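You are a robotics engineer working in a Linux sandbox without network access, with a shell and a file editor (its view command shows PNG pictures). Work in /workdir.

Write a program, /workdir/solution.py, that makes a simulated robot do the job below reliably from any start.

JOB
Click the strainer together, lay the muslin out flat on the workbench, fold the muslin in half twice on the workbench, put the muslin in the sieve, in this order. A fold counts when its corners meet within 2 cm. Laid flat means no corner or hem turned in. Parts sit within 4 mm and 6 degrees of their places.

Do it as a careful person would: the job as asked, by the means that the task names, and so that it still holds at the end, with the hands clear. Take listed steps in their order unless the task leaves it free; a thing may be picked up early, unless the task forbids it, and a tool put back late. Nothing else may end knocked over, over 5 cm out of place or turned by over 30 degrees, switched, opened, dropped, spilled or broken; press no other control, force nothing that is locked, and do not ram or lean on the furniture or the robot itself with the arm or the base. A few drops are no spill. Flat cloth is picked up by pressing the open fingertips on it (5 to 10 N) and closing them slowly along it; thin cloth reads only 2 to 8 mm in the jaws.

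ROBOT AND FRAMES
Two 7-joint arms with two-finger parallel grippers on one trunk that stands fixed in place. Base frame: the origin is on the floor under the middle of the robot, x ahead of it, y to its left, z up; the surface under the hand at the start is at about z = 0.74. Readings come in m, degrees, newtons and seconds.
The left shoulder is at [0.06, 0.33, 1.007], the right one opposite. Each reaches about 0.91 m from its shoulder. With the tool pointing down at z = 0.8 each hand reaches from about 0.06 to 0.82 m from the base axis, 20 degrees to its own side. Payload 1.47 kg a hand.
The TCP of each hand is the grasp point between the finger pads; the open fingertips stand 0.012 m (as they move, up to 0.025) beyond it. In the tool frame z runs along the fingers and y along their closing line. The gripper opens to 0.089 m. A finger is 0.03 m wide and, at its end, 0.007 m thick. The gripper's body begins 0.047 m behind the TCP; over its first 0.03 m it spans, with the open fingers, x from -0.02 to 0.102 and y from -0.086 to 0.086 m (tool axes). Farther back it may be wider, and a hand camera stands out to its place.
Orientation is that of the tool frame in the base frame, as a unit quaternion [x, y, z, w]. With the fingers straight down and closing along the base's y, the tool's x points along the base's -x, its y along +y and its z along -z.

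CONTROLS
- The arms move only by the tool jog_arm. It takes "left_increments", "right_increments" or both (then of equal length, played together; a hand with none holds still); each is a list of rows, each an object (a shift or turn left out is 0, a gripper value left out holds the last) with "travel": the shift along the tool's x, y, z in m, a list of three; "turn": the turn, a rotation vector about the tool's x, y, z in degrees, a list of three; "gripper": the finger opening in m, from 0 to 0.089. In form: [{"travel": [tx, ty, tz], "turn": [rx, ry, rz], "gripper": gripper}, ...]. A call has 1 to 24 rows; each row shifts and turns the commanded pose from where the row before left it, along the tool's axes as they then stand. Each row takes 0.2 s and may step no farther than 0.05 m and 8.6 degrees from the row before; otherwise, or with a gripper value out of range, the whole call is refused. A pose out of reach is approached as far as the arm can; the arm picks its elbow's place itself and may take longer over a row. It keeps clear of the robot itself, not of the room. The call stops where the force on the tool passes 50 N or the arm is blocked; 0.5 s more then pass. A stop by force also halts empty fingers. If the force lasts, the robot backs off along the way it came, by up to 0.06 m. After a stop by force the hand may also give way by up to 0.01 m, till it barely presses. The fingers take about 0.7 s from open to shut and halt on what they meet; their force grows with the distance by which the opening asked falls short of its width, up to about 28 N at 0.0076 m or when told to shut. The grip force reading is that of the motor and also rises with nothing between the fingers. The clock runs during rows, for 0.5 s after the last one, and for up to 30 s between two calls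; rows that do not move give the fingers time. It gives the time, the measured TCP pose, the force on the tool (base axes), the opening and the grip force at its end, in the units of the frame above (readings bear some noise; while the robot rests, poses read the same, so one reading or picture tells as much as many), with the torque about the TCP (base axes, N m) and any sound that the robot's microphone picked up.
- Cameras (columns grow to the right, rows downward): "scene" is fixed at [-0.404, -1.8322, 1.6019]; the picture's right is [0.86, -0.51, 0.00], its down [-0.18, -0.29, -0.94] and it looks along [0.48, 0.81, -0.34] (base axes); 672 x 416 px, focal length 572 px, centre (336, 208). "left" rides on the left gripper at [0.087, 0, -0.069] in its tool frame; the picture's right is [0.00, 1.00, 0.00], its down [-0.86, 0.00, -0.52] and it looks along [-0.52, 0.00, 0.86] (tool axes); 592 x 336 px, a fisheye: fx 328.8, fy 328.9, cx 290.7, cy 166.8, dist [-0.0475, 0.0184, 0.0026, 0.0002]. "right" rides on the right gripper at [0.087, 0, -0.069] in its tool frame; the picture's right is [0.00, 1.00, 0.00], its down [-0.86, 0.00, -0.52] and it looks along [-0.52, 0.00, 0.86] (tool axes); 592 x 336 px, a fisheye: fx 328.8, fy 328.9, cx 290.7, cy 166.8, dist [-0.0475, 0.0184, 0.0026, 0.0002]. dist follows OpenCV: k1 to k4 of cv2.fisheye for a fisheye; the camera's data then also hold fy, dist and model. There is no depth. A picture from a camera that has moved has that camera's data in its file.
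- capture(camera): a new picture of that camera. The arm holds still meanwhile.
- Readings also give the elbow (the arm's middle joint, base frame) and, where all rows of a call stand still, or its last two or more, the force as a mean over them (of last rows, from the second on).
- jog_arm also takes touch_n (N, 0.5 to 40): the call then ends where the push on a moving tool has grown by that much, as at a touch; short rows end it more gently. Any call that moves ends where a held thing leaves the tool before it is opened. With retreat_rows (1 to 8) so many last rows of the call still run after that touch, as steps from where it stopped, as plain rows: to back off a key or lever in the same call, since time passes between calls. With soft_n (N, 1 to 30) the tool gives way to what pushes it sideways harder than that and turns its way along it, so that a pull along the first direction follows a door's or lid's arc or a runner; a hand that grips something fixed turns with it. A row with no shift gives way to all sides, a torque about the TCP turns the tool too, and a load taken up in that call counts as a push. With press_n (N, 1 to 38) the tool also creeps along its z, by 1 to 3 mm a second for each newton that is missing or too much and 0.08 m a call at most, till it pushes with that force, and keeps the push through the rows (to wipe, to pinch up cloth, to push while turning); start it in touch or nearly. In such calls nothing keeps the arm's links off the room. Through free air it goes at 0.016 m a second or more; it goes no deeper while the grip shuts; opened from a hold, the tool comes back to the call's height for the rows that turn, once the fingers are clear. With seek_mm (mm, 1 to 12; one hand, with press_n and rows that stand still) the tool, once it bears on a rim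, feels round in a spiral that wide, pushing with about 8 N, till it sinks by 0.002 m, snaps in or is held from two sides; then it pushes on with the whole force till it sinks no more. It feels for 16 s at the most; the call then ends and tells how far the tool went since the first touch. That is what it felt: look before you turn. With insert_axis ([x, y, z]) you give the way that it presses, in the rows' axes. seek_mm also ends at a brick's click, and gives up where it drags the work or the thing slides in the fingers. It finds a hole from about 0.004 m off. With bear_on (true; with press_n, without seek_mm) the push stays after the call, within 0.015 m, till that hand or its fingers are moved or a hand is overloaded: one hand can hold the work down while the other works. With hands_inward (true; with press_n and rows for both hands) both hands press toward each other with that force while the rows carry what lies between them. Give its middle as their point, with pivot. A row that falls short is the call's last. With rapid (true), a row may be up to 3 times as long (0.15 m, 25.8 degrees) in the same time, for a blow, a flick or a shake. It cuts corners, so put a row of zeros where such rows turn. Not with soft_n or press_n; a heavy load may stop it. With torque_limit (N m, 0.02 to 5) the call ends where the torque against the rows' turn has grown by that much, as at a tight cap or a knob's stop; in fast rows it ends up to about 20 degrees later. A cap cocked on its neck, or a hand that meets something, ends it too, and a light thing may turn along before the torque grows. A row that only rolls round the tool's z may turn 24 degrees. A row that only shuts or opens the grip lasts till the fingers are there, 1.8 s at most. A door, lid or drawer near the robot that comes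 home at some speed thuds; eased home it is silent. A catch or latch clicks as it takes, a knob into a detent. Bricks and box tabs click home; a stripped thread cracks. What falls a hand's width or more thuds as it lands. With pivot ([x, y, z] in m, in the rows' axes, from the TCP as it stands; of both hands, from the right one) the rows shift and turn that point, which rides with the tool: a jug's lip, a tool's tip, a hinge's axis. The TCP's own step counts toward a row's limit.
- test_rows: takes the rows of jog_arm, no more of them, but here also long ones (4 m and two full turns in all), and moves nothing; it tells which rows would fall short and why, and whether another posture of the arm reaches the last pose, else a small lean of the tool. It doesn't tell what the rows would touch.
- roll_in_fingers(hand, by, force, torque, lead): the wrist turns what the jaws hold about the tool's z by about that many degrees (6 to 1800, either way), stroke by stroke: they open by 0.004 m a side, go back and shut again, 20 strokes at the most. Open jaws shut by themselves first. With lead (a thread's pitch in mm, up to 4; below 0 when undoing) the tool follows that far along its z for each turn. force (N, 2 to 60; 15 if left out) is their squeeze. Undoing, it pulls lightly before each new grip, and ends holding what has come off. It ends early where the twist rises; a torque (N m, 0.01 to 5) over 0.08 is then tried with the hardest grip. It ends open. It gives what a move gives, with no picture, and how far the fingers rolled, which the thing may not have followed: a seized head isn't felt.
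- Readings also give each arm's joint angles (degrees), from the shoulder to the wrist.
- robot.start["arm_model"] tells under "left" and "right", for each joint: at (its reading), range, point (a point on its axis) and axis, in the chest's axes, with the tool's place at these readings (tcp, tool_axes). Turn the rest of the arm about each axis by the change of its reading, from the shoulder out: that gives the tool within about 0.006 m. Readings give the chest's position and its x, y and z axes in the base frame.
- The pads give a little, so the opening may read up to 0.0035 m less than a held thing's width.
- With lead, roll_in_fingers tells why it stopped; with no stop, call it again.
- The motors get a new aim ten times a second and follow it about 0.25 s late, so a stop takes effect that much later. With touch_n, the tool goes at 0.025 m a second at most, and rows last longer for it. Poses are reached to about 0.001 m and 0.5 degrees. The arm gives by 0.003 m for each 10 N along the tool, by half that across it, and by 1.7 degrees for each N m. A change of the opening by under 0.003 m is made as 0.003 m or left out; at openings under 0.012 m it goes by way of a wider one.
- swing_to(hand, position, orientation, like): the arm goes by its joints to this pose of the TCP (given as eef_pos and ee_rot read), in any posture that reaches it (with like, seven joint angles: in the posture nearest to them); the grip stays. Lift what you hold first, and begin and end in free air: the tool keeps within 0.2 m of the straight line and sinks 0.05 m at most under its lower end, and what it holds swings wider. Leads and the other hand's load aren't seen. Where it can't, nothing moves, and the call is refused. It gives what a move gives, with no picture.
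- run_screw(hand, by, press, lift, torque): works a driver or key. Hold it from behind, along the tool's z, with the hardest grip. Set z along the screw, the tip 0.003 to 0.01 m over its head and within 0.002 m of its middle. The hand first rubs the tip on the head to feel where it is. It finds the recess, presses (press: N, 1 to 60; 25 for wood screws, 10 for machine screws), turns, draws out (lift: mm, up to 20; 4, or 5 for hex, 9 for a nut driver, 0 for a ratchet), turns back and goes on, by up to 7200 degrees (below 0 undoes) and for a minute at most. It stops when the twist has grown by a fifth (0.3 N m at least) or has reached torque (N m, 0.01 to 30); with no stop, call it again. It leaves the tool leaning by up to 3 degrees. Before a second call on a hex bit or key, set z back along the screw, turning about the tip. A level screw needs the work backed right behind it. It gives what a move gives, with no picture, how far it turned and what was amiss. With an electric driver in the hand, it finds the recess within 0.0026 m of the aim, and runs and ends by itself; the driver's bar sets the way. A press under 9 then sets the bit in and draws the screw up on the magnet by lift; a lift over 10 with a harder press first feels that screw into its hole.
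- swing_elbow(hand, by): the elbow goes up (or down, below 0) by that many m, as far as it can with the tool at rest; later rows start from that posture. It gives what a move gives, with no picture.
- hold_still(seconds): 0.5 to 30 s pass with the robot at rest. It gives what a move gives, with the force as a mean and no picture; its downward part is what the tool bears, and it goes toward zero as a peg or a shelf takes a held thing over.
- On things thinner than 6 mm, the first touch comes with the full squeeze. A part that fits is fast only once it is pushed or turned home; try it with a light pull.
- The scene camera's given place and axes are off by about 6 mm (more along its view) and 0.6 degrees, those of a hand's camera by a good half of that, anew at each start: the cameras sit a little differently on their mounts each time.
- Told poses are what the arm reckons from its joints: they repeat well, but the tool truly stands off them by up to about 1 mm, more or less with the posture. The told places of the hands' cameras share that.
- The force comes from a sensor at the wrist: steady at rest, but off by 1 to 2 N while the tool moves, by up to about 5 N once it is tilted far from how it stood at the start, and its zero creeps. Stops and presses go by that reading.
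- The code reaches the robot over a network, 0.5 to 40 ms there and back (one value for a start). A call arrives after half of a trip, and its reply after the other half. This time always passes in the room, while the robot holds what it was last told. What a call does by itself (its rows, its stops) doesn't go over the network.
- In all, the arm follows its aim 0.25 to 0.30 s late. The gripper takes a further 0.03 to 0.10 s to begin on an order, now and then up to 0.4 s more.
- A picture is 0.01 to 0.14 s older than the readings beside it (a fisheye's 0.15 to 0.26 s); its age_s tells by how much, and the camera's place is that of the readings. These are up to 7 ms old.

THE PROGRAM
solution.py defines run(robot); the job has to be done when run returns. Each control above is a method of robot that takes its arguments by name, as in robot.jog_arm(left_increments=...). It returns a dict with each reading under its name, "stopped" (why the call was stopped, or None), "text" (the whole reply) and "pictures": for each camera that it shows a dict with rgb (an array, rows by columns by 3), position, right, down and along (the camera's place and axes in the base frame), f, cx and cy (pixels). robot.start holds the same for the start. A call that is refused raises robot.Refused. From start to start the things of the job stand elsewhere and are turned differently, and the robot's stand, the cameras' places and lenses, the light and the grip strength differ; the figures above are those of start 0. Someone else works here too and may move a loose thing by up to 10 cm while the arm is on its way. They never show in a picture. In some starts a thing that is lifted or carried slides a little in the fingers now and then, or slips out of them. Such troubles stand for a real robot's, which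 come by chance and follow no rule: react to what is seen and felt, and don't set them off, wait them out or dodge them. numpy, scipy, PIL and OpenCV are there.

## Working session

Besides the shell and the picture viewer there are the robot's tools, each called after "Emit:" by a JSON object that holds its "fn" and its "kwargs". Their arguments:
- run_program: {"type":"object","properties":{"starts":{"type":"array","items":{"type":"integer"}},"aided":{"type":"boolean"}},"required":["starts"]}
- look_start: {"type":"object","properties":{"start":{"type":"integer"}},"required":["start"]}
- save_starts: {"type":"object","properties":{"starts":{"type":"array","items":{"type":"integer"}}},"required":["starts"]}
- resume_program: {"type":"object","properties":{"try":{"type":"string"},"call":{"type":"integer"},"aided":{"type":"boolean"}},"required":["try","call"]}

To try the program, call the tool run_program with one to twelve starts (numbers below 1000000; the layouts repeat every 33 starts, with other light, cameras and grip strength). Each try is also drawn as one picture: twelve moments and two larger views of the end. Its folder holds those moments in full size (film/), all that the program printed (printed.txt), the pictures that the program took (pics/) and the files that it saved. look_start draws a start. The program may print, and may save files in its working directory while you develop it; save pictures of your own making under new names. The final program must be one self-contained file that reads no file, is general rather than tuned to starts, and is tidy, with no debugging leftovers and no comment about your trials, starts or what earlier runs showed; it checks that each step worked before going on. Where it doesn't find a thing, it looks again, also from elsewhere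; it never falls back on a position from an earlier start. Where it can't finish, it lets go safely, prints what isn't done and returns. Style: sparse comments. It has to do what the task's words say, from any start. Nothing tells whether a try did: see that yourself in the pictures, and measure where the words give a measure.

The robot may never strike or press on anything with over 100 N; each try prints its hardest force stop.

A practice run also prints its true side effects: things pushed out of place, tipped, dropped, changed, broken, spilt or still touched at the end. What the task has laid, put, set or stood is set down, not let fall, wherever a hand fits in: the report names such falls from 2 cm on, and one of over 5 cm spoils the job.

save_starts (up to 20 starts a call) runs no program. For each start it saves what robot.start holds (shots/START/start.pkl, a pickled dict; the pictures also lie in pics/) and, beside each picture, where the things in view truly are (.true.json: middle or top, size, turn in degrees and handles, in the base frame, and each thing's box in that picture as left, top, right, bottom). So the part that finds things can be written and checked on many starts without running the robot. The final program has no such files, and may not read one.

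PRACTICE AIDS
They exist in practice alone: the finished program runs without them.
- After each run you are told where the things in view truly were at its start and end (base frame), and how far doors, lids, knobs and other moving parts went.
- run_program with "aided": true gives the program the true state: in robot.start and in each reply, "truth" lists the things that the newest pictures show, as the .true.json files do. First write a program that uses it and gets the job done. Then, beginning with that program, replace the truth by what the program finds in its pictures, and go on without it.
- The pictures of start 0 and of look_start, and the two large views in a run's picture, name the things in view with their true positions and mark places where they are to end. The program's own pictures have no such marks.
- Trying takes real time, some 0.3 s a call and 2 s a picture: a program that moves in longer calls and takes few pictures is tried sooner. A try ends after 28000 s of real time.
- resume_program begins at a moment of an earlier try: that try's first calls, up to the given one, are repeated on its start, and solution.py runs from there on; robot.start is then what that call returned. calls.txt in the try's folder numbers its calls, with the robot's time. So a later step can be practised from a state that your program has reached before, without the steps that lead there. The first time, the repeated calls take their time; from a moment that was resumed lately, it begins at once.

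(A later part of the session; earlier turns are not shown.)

```bash
cd /workdir && ls && wc -l src/* && cat build.sh && cat src/a_base.py src/b_view.py
```

```text
build.sh
data.py
e1.py
e2.py
feat.py
lay.py
lib0.py
lib1.py
mont.py
pics
runs
shots
show.py
solution.py
src
start0
t1.py
t10.py
t2.py
t3.py
t4.py
t5.py
t6.py
t7.py
t8.py
t9.py
tmp
truth.py
vt.py
  137 src/a_base.py
  205 src/b_view.py
  169 src/c_find.py
  187 src/d_arm.py
  110 src/e_bench.py
  313 src/f_build.py
   10 src/y_run.py
   43 src/z_dev.py
 1174 total
#!/bin/bash
cd /workdir
if [ "$1" = final ]; then cat src/[a-y]_*.py | grep -v '  #D$' > solution.py; else cat src/[a-y]_*.py $1 src/z_dev.py > solution.py; fi
python3 -c "import solution" && wc -l solution.py
"""Clicks the strainer together, lays the muslin flat, folds it twice and puts it in the sieve."""
from collections import namedtuple
from functools import cache, cached_property

import cv2
import numpy as np
from scipy import ndimage
from scipy.spatial.transform import Rotation

HANDS = ('left', 'right')
BENCH = 0.74
BOARD = BENCH + 0.009
OPEN = 0.089
UP = np.array([0.0, 0.0, 1.0])
DOWN = np.diag([-1.0, 1.0, -1.0])
CAMERA = np.array([0.087, 0.0, -0.069])


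class Failed(Exception):
    """A step did not work."""


# ---------------------------------------------------------------- geometry

def norm(v):
    return np.linalg.norm(v, axis=-1)


def unit(v):
    v = np.asarray(v, float)
    return v / np.maximum(norm(v), 1e-12)[..., None]


def xyz(p, z):
    p = np.asarray(p, float)[..., :2]
    return np.concatenate([p, np.broadcast_to(z, p.shape[:-1])[..., None]], -1)


def heading(v):
    return np.degrees(np.arctan2(v[1], v[0]))


def toward(degrees):
    return np.array([np.cos(np.radians(degrees)), np.sin(np.radians(degrees)), 0.0])


def wrap(degrees, period=360):
    return (degrees + period / 2) % period - period / 2


def turn(vector):
    return cv2.Rodrigues(np.radians(np.asarray(vector, float)))[0]


def turn_of(R):
    return Rotation.from_matrix(R).as_rotvec(degrees=True)


def spin(degrees):
    return turn(UP * degrees)


def swing(a, b):
    """Rotation vector of the shortest turn from direction a to direction b."""
    axis = np.cross(a, b)
    return unit(axis) * np.degrees(np.arctan2(norm(axis), np.dot(a, b)))


def ori(yaw, pitch=0.0, roll=0.0):
    return spin(yaw) @ DOWN @ turn([0, pitch, 0]) @ turn([roll, 0, 0])


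def tip(opening):
    """How far the fingertips stand beyond the TCP."""
    return np.sqrt(0.055 ** 2 - (0.0355 - (OPEN - opening) / 2) ** 2) - 0.030


def lattice(*axes):
    return np.stack(np.meshgrid(*axes, indexing='ij'), -1).reshape(-1, len(axes)).astype(float)


def cylinder(radius, *heights):
    return np.array([toward(a) * radius + UP * z for z in heights for a in range(0, 360, 15)])


def slab(half, *heights):
    return lattice([-half, half], [-half, half], heights)


class Kind:
    """A sort of part: convex pieces about its z axis, its colour, and the tilts it can rest at."""

    def __init__(self, name, colour, pieces, rests=(0,)):
        self.name, self.colour, self.pieces, self.rests = name, colour, pieces, rests
        self.points = np.concatenate(pieces)
        self.length = self.points[:, 2].max()


BASIN = Kind('basin', 'blue', [slab(0.110, 0, 0.036)])
TRAY = Kind('tray', 'green', [slab(0.112, 0.014, 0.048)])
LEG = Kind('leg', 'white', [cylinder(0.008, 0, 0.022), cylinder(0.011, 0.022, 0.070), cylinder(0.0055, 0.070, 0.082)],
           (0, 90))
PLUG = Kind('plug', 'red', [cylinder(0.008, 0, 0.010), cylinder(0.015, 0.010, 0.015), cylinder(0.0075, 0.015, 0.034)],
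            (0, 52, 113))
PLANK = Kind('board', 'tan', [lattice([-0.1825, 0.1825], [-0.125, 0.125], [0.008, 0.009])])
RINGS = np.array([[-0.157, -0.097, 0], [-0.157, 0, 0], [-0.157, 0.097, 0], [-0.109, -0.051, 0], [-0.109, 0.051, 0]])
SOCKETS = np.r_[[[0, 0, 0.006]], slab(0.082, 0.006)]


class Body:
    def __init__(self, kind, p, R, match=0.0):
        self.kind, self.p, self.R, self.match = kind, np.asarray(p, float), R, match

    def place(self, points):
        return np.asarray(points) @ self.R.T + self.p

    def moved(self, shift=(0, 0, 0), vector=(0, 0, 0)):
        T = turn(vector)
        return Body(self.kind, self.centre + shift + T @ (self.p - self.centre), T @ self.R, self.match)

    @property
    def centre(self):
        return self.p + self.axis * self.kind.length / 2

    @property
    def axis(self):
        return self.R[:, 2]

    @property
    def tilt(self):
        return np.degrees(np.arccos(np.clip(self.axis[2], -1, 1)))

    @property
    def yaw(self):
        return heading(self.R[:, 0])


# ---------------------------------------------------------------- seeing

def ramp(x, low, high):
    return np.clip((x - low) / (high - low), 0, 1).astype(np.float32)


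def sample(image, uv, outside=0.0):
    flat = np.reshape(uv, (-1, 2))
    values = ndimage.map_coordinates(image, [flat[:, 1], flat[:, 0]], order=1, cval=outside)
    return values.reshape(np.shape(uv)[:-1])


def fill_hull(image, points, value):
    hull = cv2.convexHull(np.round(np.clip(points, -4000, 4000) * 16).astype(np.int32))
    cv2.fillConvexPoly(image, hull, value, shift=4)


class Camera:
    """What has been learnt about a hand camera: its offset on the mount and how it renders the wood."""

    def __init__(self):
        self.offset = np.zeros(6)
        self.wood = None


class View:
    """A fisheye picture with its camera and the hand that took it."""

    def __init__(self, picture, camera, tcp, tool, opening):
        self.rgb = np.asarray(picture['rgb'], np.float32)
        self.camera, self.tcp, self.tool, self.opening = camera, tcp, tool, opening
        self.told = np.array(picture['position'], float), np.array([picture[k] for k in ('right', 'down', 'along')]).T
        self.f = np.array([picture['f'], picture['fy']])
        self.c = np.array([picture['cx'], picture['cy']])
        self.lens = np.r_[np.array(picture['dist'])[::-1], 1]
        if camera.wood is None:
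            camera.wood = self.wood_tint()

    def pose(self):
        p, R = self.told
        return p + R @ self.camera.offset[:3], R @ turn(self.camera.offset[3:])

    def project(self, points):
        p, R = self.pose()
        q = (np.asarray(points, float) - p) @ R
        r = np.maximum(norm(q[..., :2]), 1e-9)
        angle = np.minimum(np.arctan2(r, q[..., 2]), 1.6)
        return q[..., :2] * (angle * np.polyval(self.lens, angle ** 2) / r)[..., None] * self.f + self.c

    @cached_property
    def clear(self):
        """1 where the fingers do not hide the scene."""
        mask = np.zeros(self.rgb.shape[:2], np.float32)
        mask[2:-2, 2:-2] = 1
        inner, end = self.opening / 2 - 0.004, tip(self.opening)
        for side in (-1, 1):
            finger = np.r_[lattice([-0.017, 0.017], [side * inner, side * (inner + 0.015)], [end + 0.004]),
                           lattice([-0.019, 0.019], [side * inner, side * (inner + 0.030)], [end - 0.060])]
            fill_hull(mask, self.project(finger @ self.tool.T + self.tcp), 0)
        return mask

    @cached_property
    def tint(self):
        """Blue against red, and green against both."""
        r, g, b = np.moveaxis(np.log(cv2.GaussianBlur(self.rgb, (0, 0), 0.7) + 6), 2, 0)
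        return b - r, g - (r + b) / 2

    def wood_tint(self):
        pale, green = self.tint
        warm = (pale < -0.55) & (green > 0) & (green < 0.2) & (self.rgb[..., 0] > np.median(self.rgb[..., 0]))
        return np.median(pale[warm]), np.median(green[warm])

    @cached_property
    def pale(self):
        return self.tint[0] - self.camera.wood[0]

    @cached_property
    def greenish(self):
        return self.tint[1] - self.camera.wood[1]

    @cached_property
    def blue(self):
        return ramp(self.pale, 0.5, 1.3) * ramp(self.rgb[..., 2], 4, 14)

    @cached_property
    def green(self):
        return ramp(self.greenish + self.pale / 2, 0.15, 0.65) * ramp(self.greenish, 0.0, 0.12)

    @cached_property
    def red(self):
        return ramp(-self.greenish - self.pale / 2, 0.10, 0.60)

    @cached_property
    def light(self):
        return cv2.GaussianBlur(self.rgb[..., 2], (0, 0), 0.7) / np.float32(np.percentile(self.rgb[..., 0], 75))

    @cached_property
    def white(self):
        return ramp(self.pale, 0, 0.9) * ramp(self.light, 0.1, 0.4) * ramp(-self.pale, -1.6, -1.1)

    @cached_property
    def plastic(self):
        return ramp(self.pale, 0.35, 0.70) * ramp(self.light, 0.3, 0.6) * ramp(-self.pale, -1.45, -1.15)

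    @cached_property
    def tan(self):
        return ramp(self.pale, -0.1, 0.5)

    @cached_property
    def tone(self):
        return np.log(self.rgb[..., 1] + 6)

    def visible(self, blockers=()):
        mask = self.clear.copy()
        for body in blockers:
            for piece in body.kind.pieces:
                points = body.place(piece)
                fill_hull(mask, self.project(((points[:, None] + points[::1 + len(points) // 9]) / 2).reshape(-1, 3)), 0)
        return cv2.erode(mask, np.ones((5, 5))) if blockers else mask

    def outline(self, body):
        """Points on the body's silhouette, in its own frame, and their outward normals in the picture."""
        eye, axes = self.pose()
        facing = turn(swing(axes[:, 2], unit(body.centre - eye))) @ axes

        def flat(points):
            q = (body.place(points) - eye) @ facing
            return q[:, :2] / np.maximum(q[:, 2:], 0.01) * self.f[0]

        rings = [p[cv2.convexHull(flat(p).astype(np.float32), returnPoints=False)[:, 0]] for p in body.kind.pieces]
        hulls = [flat(ring) for ring in rings]
        points, tangents = [], []
        for ring, hull in zip(rings, hulls):
            ends = np.cumsum(norm(np.roll(hull, -1, 0) - hull))
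            at = np.interp(np.arange(0.5, ends[-1], max(2.0, ends[-1] / 160)), np.r_[0, ends], np.arange(len(ends) + 1))
            along = (np.roll(ring, -1, 0) - ring)[at.astype(int)]
            on = ring[at.astype(int)] + along * (at % 1)[:, None]
            keep = np.ones(len(on), bool)
            for other in hulls:
                if other is not hull:
                    out = unit(np.roll(other, -1, 0) - other)[:, ::-1] * [1, -1]
                    keep &= ((flat(on)[:, None] - other) * out).sum(2).max(1) > 1.0
            points.append(on[keep])
            tangents.append(unit(along[keep]))
        points, tangents = np.concatenate(points), np.concatenate(tangents)
        along = self.project(body.place(points + tangents * 1e-4)) - self.project(body.place(points))
        return points, unit(along)[:, ::-1] * [1, -1]


def find_edges(view, colour, visible, uv, normals, reach):
    """Along each normal: how far off the colour ends, how clearly, and whether that is in sight."""
    steps = np.arange(-reach - 4, reach + 4.1, 0.5)
    line = uv[:, None] + normals[:, None] * steps[:, None]

    def slope(image, width):
        return ndimage.gaussian_filter1d(sample(image, line), width, axis=1, order=1, mode='nearest')

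    fall = np.maximum(-slope(getattr(view, colour), 3.0) * 9, 0)
    sharp = norm(np.stack([slope(view.rgb[..., k], 1.3) for k in range(3)], -1)) * np.minimum(fall, 0.5)
    best = (sharp * np.exp(-0.5 * (steps / reach) ** 2))[:, 7:-7].argmax(1) + 7
    rows = np.arange(len(uv))
    a, b, c = (sharp[rows, best + k] for k in (-1, 0, 1))
    offset = steps[best] + 0.5 * np.clip((c - a) / np.maximum(4 * b - 2 * a - 2 * c, 1e-6), -1, 1)
    near = np.abs(steps - offset[:, None] / 2) < np.abs(offset[:, None]) / 2 + 3
    return offset, fall[rows, best], (sample(visible, line) > 0.99).all(1, where=near)


def fit(body, views, freedom='xyzuvw', reaches=(10, 5, 2.5, 2), blockers=(), calibrate=False):
    """Moves the body (x, y, z: shifts; u, v, w: turns) till its silhouette lies on the edges in all views."""
    scale = np.array([0.001, 0.001, 0.001, 1, 1, 1])
    free = ['xyzuvw'.index(k) for k in freedom] + list(range(6, 13 if calibrate else 7))
    stiffness = np.array([0.05] * 6 + [4, 0.5, 0.5, 0.5, 5, 5, 5])[free]
    masks = [view.visible(blockers) for view in views]
    camera = views[0].camera
    for reach in reaches:
        pairs, weights, seen = [], [], 0
        for view, mask in zip(views, masks):
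            points, normals = view.outline(body)
            uv = view.project(body.place(points))
            offset, strength, shown = find_edges(view, body.kind.colour, mask, uv, normals, reach)
            good = shown & (strength > 0.08)
            seen += shown.sum()
            pairs.append((view, points[good], normals[good], (uv + normals * offset[:, None])[good]))
            weights.extend(np.minimum(strength[good] / 0.4, 1))
        if len(weights) < 12:
            return Body(body.kind, body.p, body.R)

        def misfit(x):
            camera.offset = x[7:] * scale
            moved = body.moved(x[:3] * 0.001, x[3:6])
            return np.concatenate([((v.project(moved.place(p)) - e) * n).sum(1) for v, p, n, e in pairs]) + x[6]

        x = np.r_[np.zeros(7), camera.offset / scale]
        errors = misfit(x)
        J = np.array([misfit(x + np.eye(13)[k] * 0.01) - errors for k in free]).T / 0.01
        for _ in range(6):
            w = weights / np.hypot(1, errors / (reach / 3))
            x[free] -= np.linalg.lstsq(np.r_[J * w[:, None], np.diag(stiffness)],
                                       np.r_[errors * w, x[free] * stiffness], rcond=None)[0]
            errors = misfit(x)
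        body = body.moved(x[:3] * 0.001, x[3:6])
        body.match = (np.abs(errors) < 1.2).sum() / seen
    return body
```

```bash
cd /workdir && cat src/c_find.py src/d_arm.py
```

```text
CELL = 0.002
CORNER = np.array([0.10, -0.80])
GRID = np.moveaxis(np.mgrid[:460, :860], 0, -1) * CELL + CORNER


def cell_of(points):
    """Column and row of places on the bench in the maps."""
    return ((np.asarray(points)[..., :2] - CORNER) / CELL)[..., ::-1]


def disc(radius):
    n = 2 * round(radius / CELL) + 1
    return cv2.getStructuringElement(cv2.MORPH_ELLIPSE, (n, n))


def top_views(views, colour, z, blockers=(), flattest=0.5):
    """Each view's colour as a map of the plane at height z; nan where it is not seen."""
    maps = []
    points = xyz(GRID[::4, ::4] + 1.5 * CELL, z)
    for view in views:
        uv = np.dstack([view.project(points), unit(view.pose()[0] - points)[..., 2]]).astype(np.float32)
        u, v, steep = cv2.split(cv2.resize(uv, GRID.shape[1::-1]))
        shown = (cv2.remap(view.visible(blockers), u, v, cv2.INTER_LINEAR) > 0.99) & (steep > flattest)
        maps.append(np.where(shown, cv2.remap(getattr(view, colour), u, v, cv2.INTER_LINEAR), np.nan))
    return np.array(maps, np.float32)


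def agreed(maps, least=1, unseen=0.0):
    """The lowest value among the views, so that glare and things at other heights drop out."""
    return np.where(np.isfinite(maps).sum(0) >= least, np.fmin.reduce(maps), np.float32(unseen))


def peaks(score, floor, apart, most):
    score, found = score.copy(), []
    while len(found) < most and score.max() > floor:
        found.append(GRID[np.unravel_index(score.argmax(), score.shape)])
        score[norm(GRID - found[-1]) < apart] = floor
    return found


def match_pattern(maps, pattern, yaws):
    """Score, yaw and place at which the maps best show the pattern's (high, low) pairs of regions."""
    count = np.isfinite(maps[:, ::2, ::2]).sum(0)
    seen, known = np.float32(np.nansum(maps[:, ::2, ::2], 0) / np.maximum(count, 1)), np.float32(count > 0)
    offsets = xyz(np.moveaxis(np.mgrid[-62:63, -62:63], 0, -1) * 2 * CELL, 0)
    tries = []
    for yaw in yaws:
        score = 0
        for pair in pattern(offsets @ spin(yaw)):
            high, low, n_high, n_low = (cv2.filter2D(image, -1, region / region.sum(), borderType=cv2.BORDER_CONSTANT)
                                        for image in (seen, known) for region in pair)
            score = score + high * n_low - low * n_high
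        tries.append((score.max(), yaw, GRID[::2, ::2][np.unravel_index(score.argmax(), score.shape)]))
    return max(tries)


def find_square(kind, views, foot, freedom):
    """The basin or the tray, standing at about the given height."""
    def pattern(q):
        out = np.abs(q).max(-1)
        return [(np.abs(out - 0.106) < 0.008, np.abs(out - 0.126) < 0.008)]

    score, yaw, xy = match_pattern(top_views(views, kind.colour, foot + kind.length - 0.004), pattern, range(-45, 45, 5))
    body = fit(Body(kind, xyz(xy, foot), spin(yaw)), views, freedom)
    return body if score > 0.12 and body.match > 0.2 else None


def find_board(views, blockers):
    def pattern(q):
        out = (np.abs(q) - PLANK.points[-1])[..., :2].max(-1)
        ring = norm(q[:, :, None] - RINGS).min(-1)
        return [(np.abs(out + 0.008) < 0.007, np.abs(out - 0.008) < 0.007), ((ring > 0.019) & (ring < 0.026), ring < 0.017)]

    score, yaw, xy = match_pattern(top_views(views, 'tan', BOARD + 0.003, blockers), pattern, range(-60, 61, 3))
    return fit(Body(PLANK, xyz(xy, BENCH), spin(yaw)), views, 'xyw', (5, 2.5), blockers) if score > 0.15 else None


def find_rim(views, axis, within, span, blockers):
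    """Where the bench ends along x (axis 0) or y (axis 1): the straight edge that all views put in one place."""
    steps = 0
    for colour in ('tone', 'pale'):
        maps = np.moveaxis(top_views(views, colour, BENCH, blockers), 1 + axis, 1)
        across = CORNER[1 - axis] + CELL * np.arange(maps.shape[2])
        maps = maps[:, :, (across > span[0]) & (across < span[1])]
        steps = steps + np.abs(ndimage.gaussian_filter(maps, (0, 1, 6), (0, 1, 0), truncate=2.5))
    seen = np.isfinite(steps).sum(0) > 1
    score = np.sqrt(np.minimum(agreed(steps, 2), 0.2)).sum(1) / (seen.sum(1) + 10)
    along = CORNER[axis] + CELL * np.arange(len(score))
    i = np.where((along > within[0]) & (along < within[1]), score, 0).argmax()
    a, b, c = score[i - 1:i + 2] ** 2
    if b < 0.01:
        raise Failed('the edge of the workbench is not seen')
    log('rim', np.round(score[i], 2), np.round(np.where((along > within[0]) & (along < within[1]) & (abs(along - along[i]) > 0.008), score, 0).max(), 2))  #D
    return along[i] + CELL * np.clip((c - a) / max(4 * b - 2 * a - 2 * c, 1e-9), -1, 1)


def coverage(body, views, blockers):
    """How well the body's colour fills its silhouette and stops there."""
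    scores = []
    for view in views:
        inside = np.zeros(view.rgb.shape[:2], np.uint8)
        for piece in body.kind.pieces:
            fill_hull(inside, view.project(body.place(piece)), 1)
        shown = view.visible(blockers) > 0
        if (shown & (inside > 0)).sum() > max(60, 0.7 * inside.sum()):
            colour = view.plastic if body.kind is LEG else view.red
            width = 2 * round(0.008 * view.f[0] / norm(view.pose()[0] - body.centre)) + 3
            around = cv2.dilate(inside, np.ones((width, width))) > cv2.dilate(inside, np.ones((3, 3)))
            scores.append(colour[shown & (inside > 0)].mean() - colour[shown & around].sum() / inside.sum())
    return np.mean(scores) if scores else 0.0


def resting(kind, xy, tilt, direction, support):
    R = turn(np.cross(UP, toward(direction)) * tilt)
    return Body(kind, xyz(xy[:2] - R[:2, 2] * kind.length / 2, support - (kind.points @ R[2]).min()), R)


def best_fit(guesses, views, blockers):
    """The guess that fits best when slid about on its support; its match then includes the coverage."""
    bodies = [fit(guess, views, 'xyw' if guess.tilt > 1 else 'xy', (8, 4, 2), blockers) for guess in guesses]
    for body in bodies:
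        body.match += coverage(body, views, blockers)
    return max(bodies, key=lambda body: body.match)


def find_parts(kind, views, blockers, floor):
    """All loose legs or plugs that the views show, the surest first."""
    found = []
    for z in (BENCH + 0.078, BENCH + 0.018) if kind is LEG else (BENCH + 0.018,):
        seen = agreed(top_views(views, 'plastic' if kind is LEG else 'red', z, blockers), 2)
        smooth = cv2.GaussianBlur(seen, (0, 0), 2.5)
        labels = ndimage.label(smooth > 0.1)[0]
        score = (smooth - 1.5 * cv2.GaussianBlur(seen, (0, 0), 14)) * (cv2.dilate(floor, disc(0.02)) < BENCH + 0.04)
        for xy in peaks(score, 0.12, 0.03, 8):
            blob = GRID[labels == sample(labels, np.round(cell_of(xy)))]
            if np.ptp(blob, axis=0).max() > 0.2 or any(norm(xyz(xy, z) - other.centre) < 0.025 for other in found):
                continue
            if kind is PLUG:
                attitudes = [(tilt, a) for tilt in kind.rests for a in range(0, 360 if tilt else 1, 60)]
            elif z > BENCH + 0.05:
                attitudes = [(0, 0)]
            else:
                xy = blob.mean(0)
                along = heading(np.linalg.svd(blob - xy, full_matrices=False)[2][0])
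                attitudes = [(90, along), (90, along + 180)]
            support = min(sample(floor, cell_of(xy)), BOARD)
            body = best_fit([resting(kind, xy, *attitude, support) for attitude in attitudes], views, blockers)
            if body.match > (0.55 if body.tilt < 1 else 0.85):
                found.append(body)
    found.sort(key=lambda body: -body.match)
    return [a for i, a in enumerate(found) if all(norm(a.centre - b.centre) > 0.02 for b in found[:i])]


def refit_part(part, views, blockers):
    """The part as close views show it, or None if it is no longer there."""
    kind, xy, along = part.kind, part.centre, heading(part.axis)
    if kind is PLUG:
        attitudes = [(tilt, along + a) for tilt in kind.rests for a in range(0, 360 if tilt else 1, 45)]
    else:
        attitudes = [(0, 0)] if part.tilt < 30 else [(90, along), (90, along + 180)]
    best = best_fit([resting(kind, xy, *a, z) for a in attitudes for z in (BENCH, BOARD)], views, blockers)
    best = best_fit([best], views, blockers)
    free = fit(best, views, 'xyzuvw' if best.tilt > 1 else 'xyz', (8, 4, 2), blockers)
    free.match += coverage(free, views, blockers)
    log('refit', best.centre, round(best.tilt), round(best.match, 2), 'free', free.centre, round(free.tilt), round(free.match, 2))  #D
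    best = free if free.match > best.match + 0.25 else best
    return best if best.match > 0.55 else None


# ---------------------------------------------------------------- moving

Pose = namedtuple('Pose', 'p R opening', defaults=(None,))


def raised(pose, by):
    return pose._replace(p=pose.p + UP * by)


def lean_and_yaw(R):
    lean = swing(-UP, R[:, 2])
    return lean, heading(-(turn(-lean) @ R)[:, 0])


def look_pose(target, distance, yaw, lean=0.0):
    """The hand pose whose camera sees the target along a ray that leans so far from the vertical."""
    R = ori(yaw, 25 - lean)
    return Pose(np.asarray(target) - R @ (turn([0, -25, 0]) @ UP * distance + CAMERA), R, OPEN)


class Rig:
    """The robot's controls and its latest readings."""

    def __init__(self, robot):
        self.robot, self.read = robot, dict(robot.start)
        self.snapped = False
        self.left, self.right = (Arm(self, name, robot.start['arm_model'][name]) for name in HANDS)

    def call(self, control, **arguments):
        try:
            reply = getattr(self.robot, control)(**arguments)
        except self.robot.Refused as refusal:
            raise Failed(f'{control} was refused: {refusal}')
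        self.read.update(reply)
        self.snapped |= 'snap' in str(reply.get('heard'))
        return reply

    def play(self, paths, **options):
        """Runs one row per pose; tells whether a touch ended it."""
        rows = {arm.name + '_increments': arm.rows(path) for arm, path in paths.items()}
        for i in range(0, len(next(iter(paths.values()))), 24):
            stopped = self.call('jog_arm', **{key: value[i:i + 24] for key, value in rows.items()}, **options)['stopped']
            if stopped and options and 'left the tool' not in stopped:
                return True
            if stopped:
                raise Failed(stopped)
            for arm, path in paths.items():
                if not options and norm(arm.p - path[:i + 24][-1].p) > 0.012:
                    raise Failed(f'the {arm.name} hand fell short')
        return False

    def go(self, ways, step=0.04, **options):
        """Moves each arm through its list of poses, all in step."""
        paths = {arm: [arm.pose] for arm in ways}
        for goals in zip(*ways.values()):
            legs = [(path, path[-1], goal, turn_of(goal.R @ path[-1].R.T)) for path, goal in zip(paths.values(), goals)]
            count = 1 + int(max(max(norm(b.p - a.p) / step, norm(vector) / 8) for _, a, b, vector in legs))
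            for path, a, b, vector in legs:
                path += [Pose(a.p + (b.p - a.p) * t, turn(vector * t) @ a.R, b.opening) for t in np.arange(1, count + 1) / count]
        return self.play({arm: path[1:] for arm, path in paths.items()}, **options)


class Arm:
    def __init__(self, rig, name, model):
        self.rig, self.name, self.camera = rig, name, Camera()
        chest, origin = np.array(rig.read['chest axes']), np.array(rig.read['chest position'])
        self.zero, self.limits = np.array(model['at']), np.array(model['range'])
        self.pivots, self.axes = model['point'] @ chest + origin, unit(model['axis'] @ chest)
        self.home = Pose(model['tcp'] @ chest + origin, (model['tool_axes'] @ chest).T)
        self.shoulder = self.pivots[0]

    p = property(lambda self: np.array(self.rig.read[self.name + '_eef_pos'], float))
    R = property(lambda self: Rotation.from_quat(self.rig.read[self.name + '_ee_rot']).as_matrix())
    pose = property(lambda self: Pose(self.p, self.R))
    opening = property(lambda self: self.rig.read[self.name + '_opening'])
    force = property(lambda self: np.array(self.rig.read[self.name + '_contact_force'], float))
    joints = property(lambda self: np.array(self.rig.read[self.name + '_joint angles'], float))

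    def forward(self, joints):
        R, t, pivots, axes = np.eye(3), np.zeros(3), [], []
        for pivot, axis, angle in zip(self.pivots, self.axes, joints - self.zero):
            pivots.append(R @ pivot + t)
            axes.append(R @ axis)
            R = R @ turn(axis * angle)
            t = pivots[-1] - R @ pivot
        return R @ self.home.p + t, R @ self.home.R, np.array(pivots), np.array(axes)

    def posture(self, pose):
        """Joint angles, elbow up, that reach the pose with room to spare, or None."""
        wrist = pose.p - pose.R[:, 2] * 0.247 - self.shoulder
        if norm(wrist[:2]) < 0.11 or norm((pose.p - self.shoulder)[:2]) < 0.205 or norm(wrist) > 0.72:
            return None
        q = np.array([heading(wrist) * np.sign(self.axes[0][2]), 10, 0, 115, 0, 55, 0.0])
        _, R, _, axes = self.forward(q)
        q[6] = wrap(lean_and_yaw(pose.R)[1] - lean_and_yaw(R)[1]) * np.sign(axes[6][2])
        ease = np.array([1, 1, 0.15, 1, 1, 1, 1])
        for _ in range(40):
            p, R, pivots, axes = self.forward(q)
            error = np.r_[pose.p - p, 0.2 * np.radians(turn_of(pose.R @ R.T))]
            if norm(error) < 5e-4:
                return q if (q > self.limits[:, 0] + 10).all() and (q < self.limits[:, 1] - 10).all() else None
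            J = np.c_[np.cross(axes, p - pivots), 0.2 * axes].T * ease
            change = np.degrees(ease * (J.T @ np.linalg.solve(J @ J.T + 2e-4 * np.eye(6), error)))
            q = q + change * min(1, 20 / np.abs(change).max())
        return None

    def reaches(self, *poses):
        return all(self.posture(pose) is not None for pose in poses)

    def leaned(self, point, R, beyond=0.0, room=0.0):
        """The pose with `point` so far beyond the TCP, leaning no more than the reach needs."""
        sideways = np.cross(unit(xyz(point - self.shoulder, 0)), UP)
        for lean in (0, 8, -8, 16, -16, 24, 32, 40, 48):
            tool = turn(sideways * lean) @ R
            pose = Pose(point - tool[:, 2] * beyond, tool)
            if self.reaches(pose, raised(pose, room)):
                return pose
        raise Failed(f'{np.round(point, 2)} is out of reach')

    def outward(self, point):
        """The yaw in the middle of the wrist's range over this point."""
        return heading(point[:2] - self.shoulder[:2]) + 180

    def yaw_at(self, joints):
        """The tool's yaw, counted on through the wrist's range without wrapping."""
        _, R, _, axes = self.forward(joints * [1, 1, 1, 1, 1, 1, 0])
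        rough = lean_and_yaw(R)[1] % 360 + joints[6] * np.sign(axes[6][2])
        return rough + wrap(lean_and_yaw(self.forward(joints)[1])[1] - rough)

    def between(self, start, goal, step):
        """Poses along the straight line that keep the wrist within its range."""
        postures = [self.joints if norm(start.p - self.p) < 0.1 else self.posture(start), self.posture(goal)]
        if any(q is None for q in postures):
            raise Failed(f'{np.round(goal.p, 2)} is out of reach')
        a, b = (np.r_[pose.p, lean_and_yaw(pose.R)[0], self.yaw_at(q)] for pose, q in zip((start, goal), postures))
        count = 1 + int(max(norm(b[:3] - a[:3]) / step, norm(b[3:] - a[3:]) / 7.5))
        return [Pose(x[:3], turn(x[3:6]) @ ori(x[6]), goal.opening) for x in np.linspace(a, b, count, False)] + [goal]

    def rows(self, path):
        rows = []
        for a, b in zip([self.pose] + path, path):
            rows.append({'travel': (a.R.T @ (b.p - a.p)).tolist(), 'turn': turn_of(a.R.T @ b.R).tolist()})
            if b.opening is not None:
                rows[-1]['gripper'] = float(np.clip(b.opening, 0, OPEN))
        return rows

    def move(self, *poses, **options):
        return self.rig.go({self: poses}, **options)

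    def grip(self, opening):
        self.rig.call('jog_arm', **{self.name + '_increments': [{'gripper': float(opening)}]})

    def travel(self, goal, over=BENCH + 0.19):
        """Goes up to a safe height, across, and down to the goal."""
        start, end = (raised(pose, max(0, over - pose.p[2])) for pose in (self.pose, goal))
        if start.p[2] > self.p[2] + 0.09:
            self.move(start)
        self.move(start, *self.between(start, end, 0.045)[1:], goal, step=0.048)

    def press(self, force, rows=6, **options):
        """Pushes straight down."""
        self.rig.play({self: [self.pose] * rows}, press_n=force, insert_axis=(-self.R[2]).tolist(), **options)

    def look(self, pose=None):
        if pose:
            self.travel(pose)
        self.rig.call('hold_still', seconds=0.5)
        picture = self.rig.call('capture', camera=self.name)['pictures'][self.name]
        return View(picture, self.camera, self.p, self.R, self.opening)

    def look_round(self, point, height, rolls):
        """Pictures from above a point with the wrist rolled between them, so that the camera's offsets cancel."""
        rolls = sorted(rolls, reverse=self.yaw_at(self.joints) > self.outward(point))
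        for lean in (0, 8, 16, 24, 32, 40):
            tilt = turn(np.cross(unit(xyz(point - self.shoulder, 0)), UP) * lean)
            poses = [Pose(point + tilt @ UP * height, tilt @ ori(self.outward(point) + roll), OPEN) for roll in rolls]
            poses = [pose._replace(p=np.maximum(pose.p, [0.31, -1, 0])) for pose in poses]
            if self.reaches(*poses, raised(poses[0], max(0, BENCH + 0.19 - poses[0].p[2]))):
                break
        views = [self.look(poses[0])]
        for change in np.diff(rolls):
            count = int(abs(change) / 23) + 1
            self.rig.call('jog_arm', **{self.name + '_increments': [{'turn': [0, 0, float(-change / count)]}] * count})
            views.append(self.look())
        return views
```

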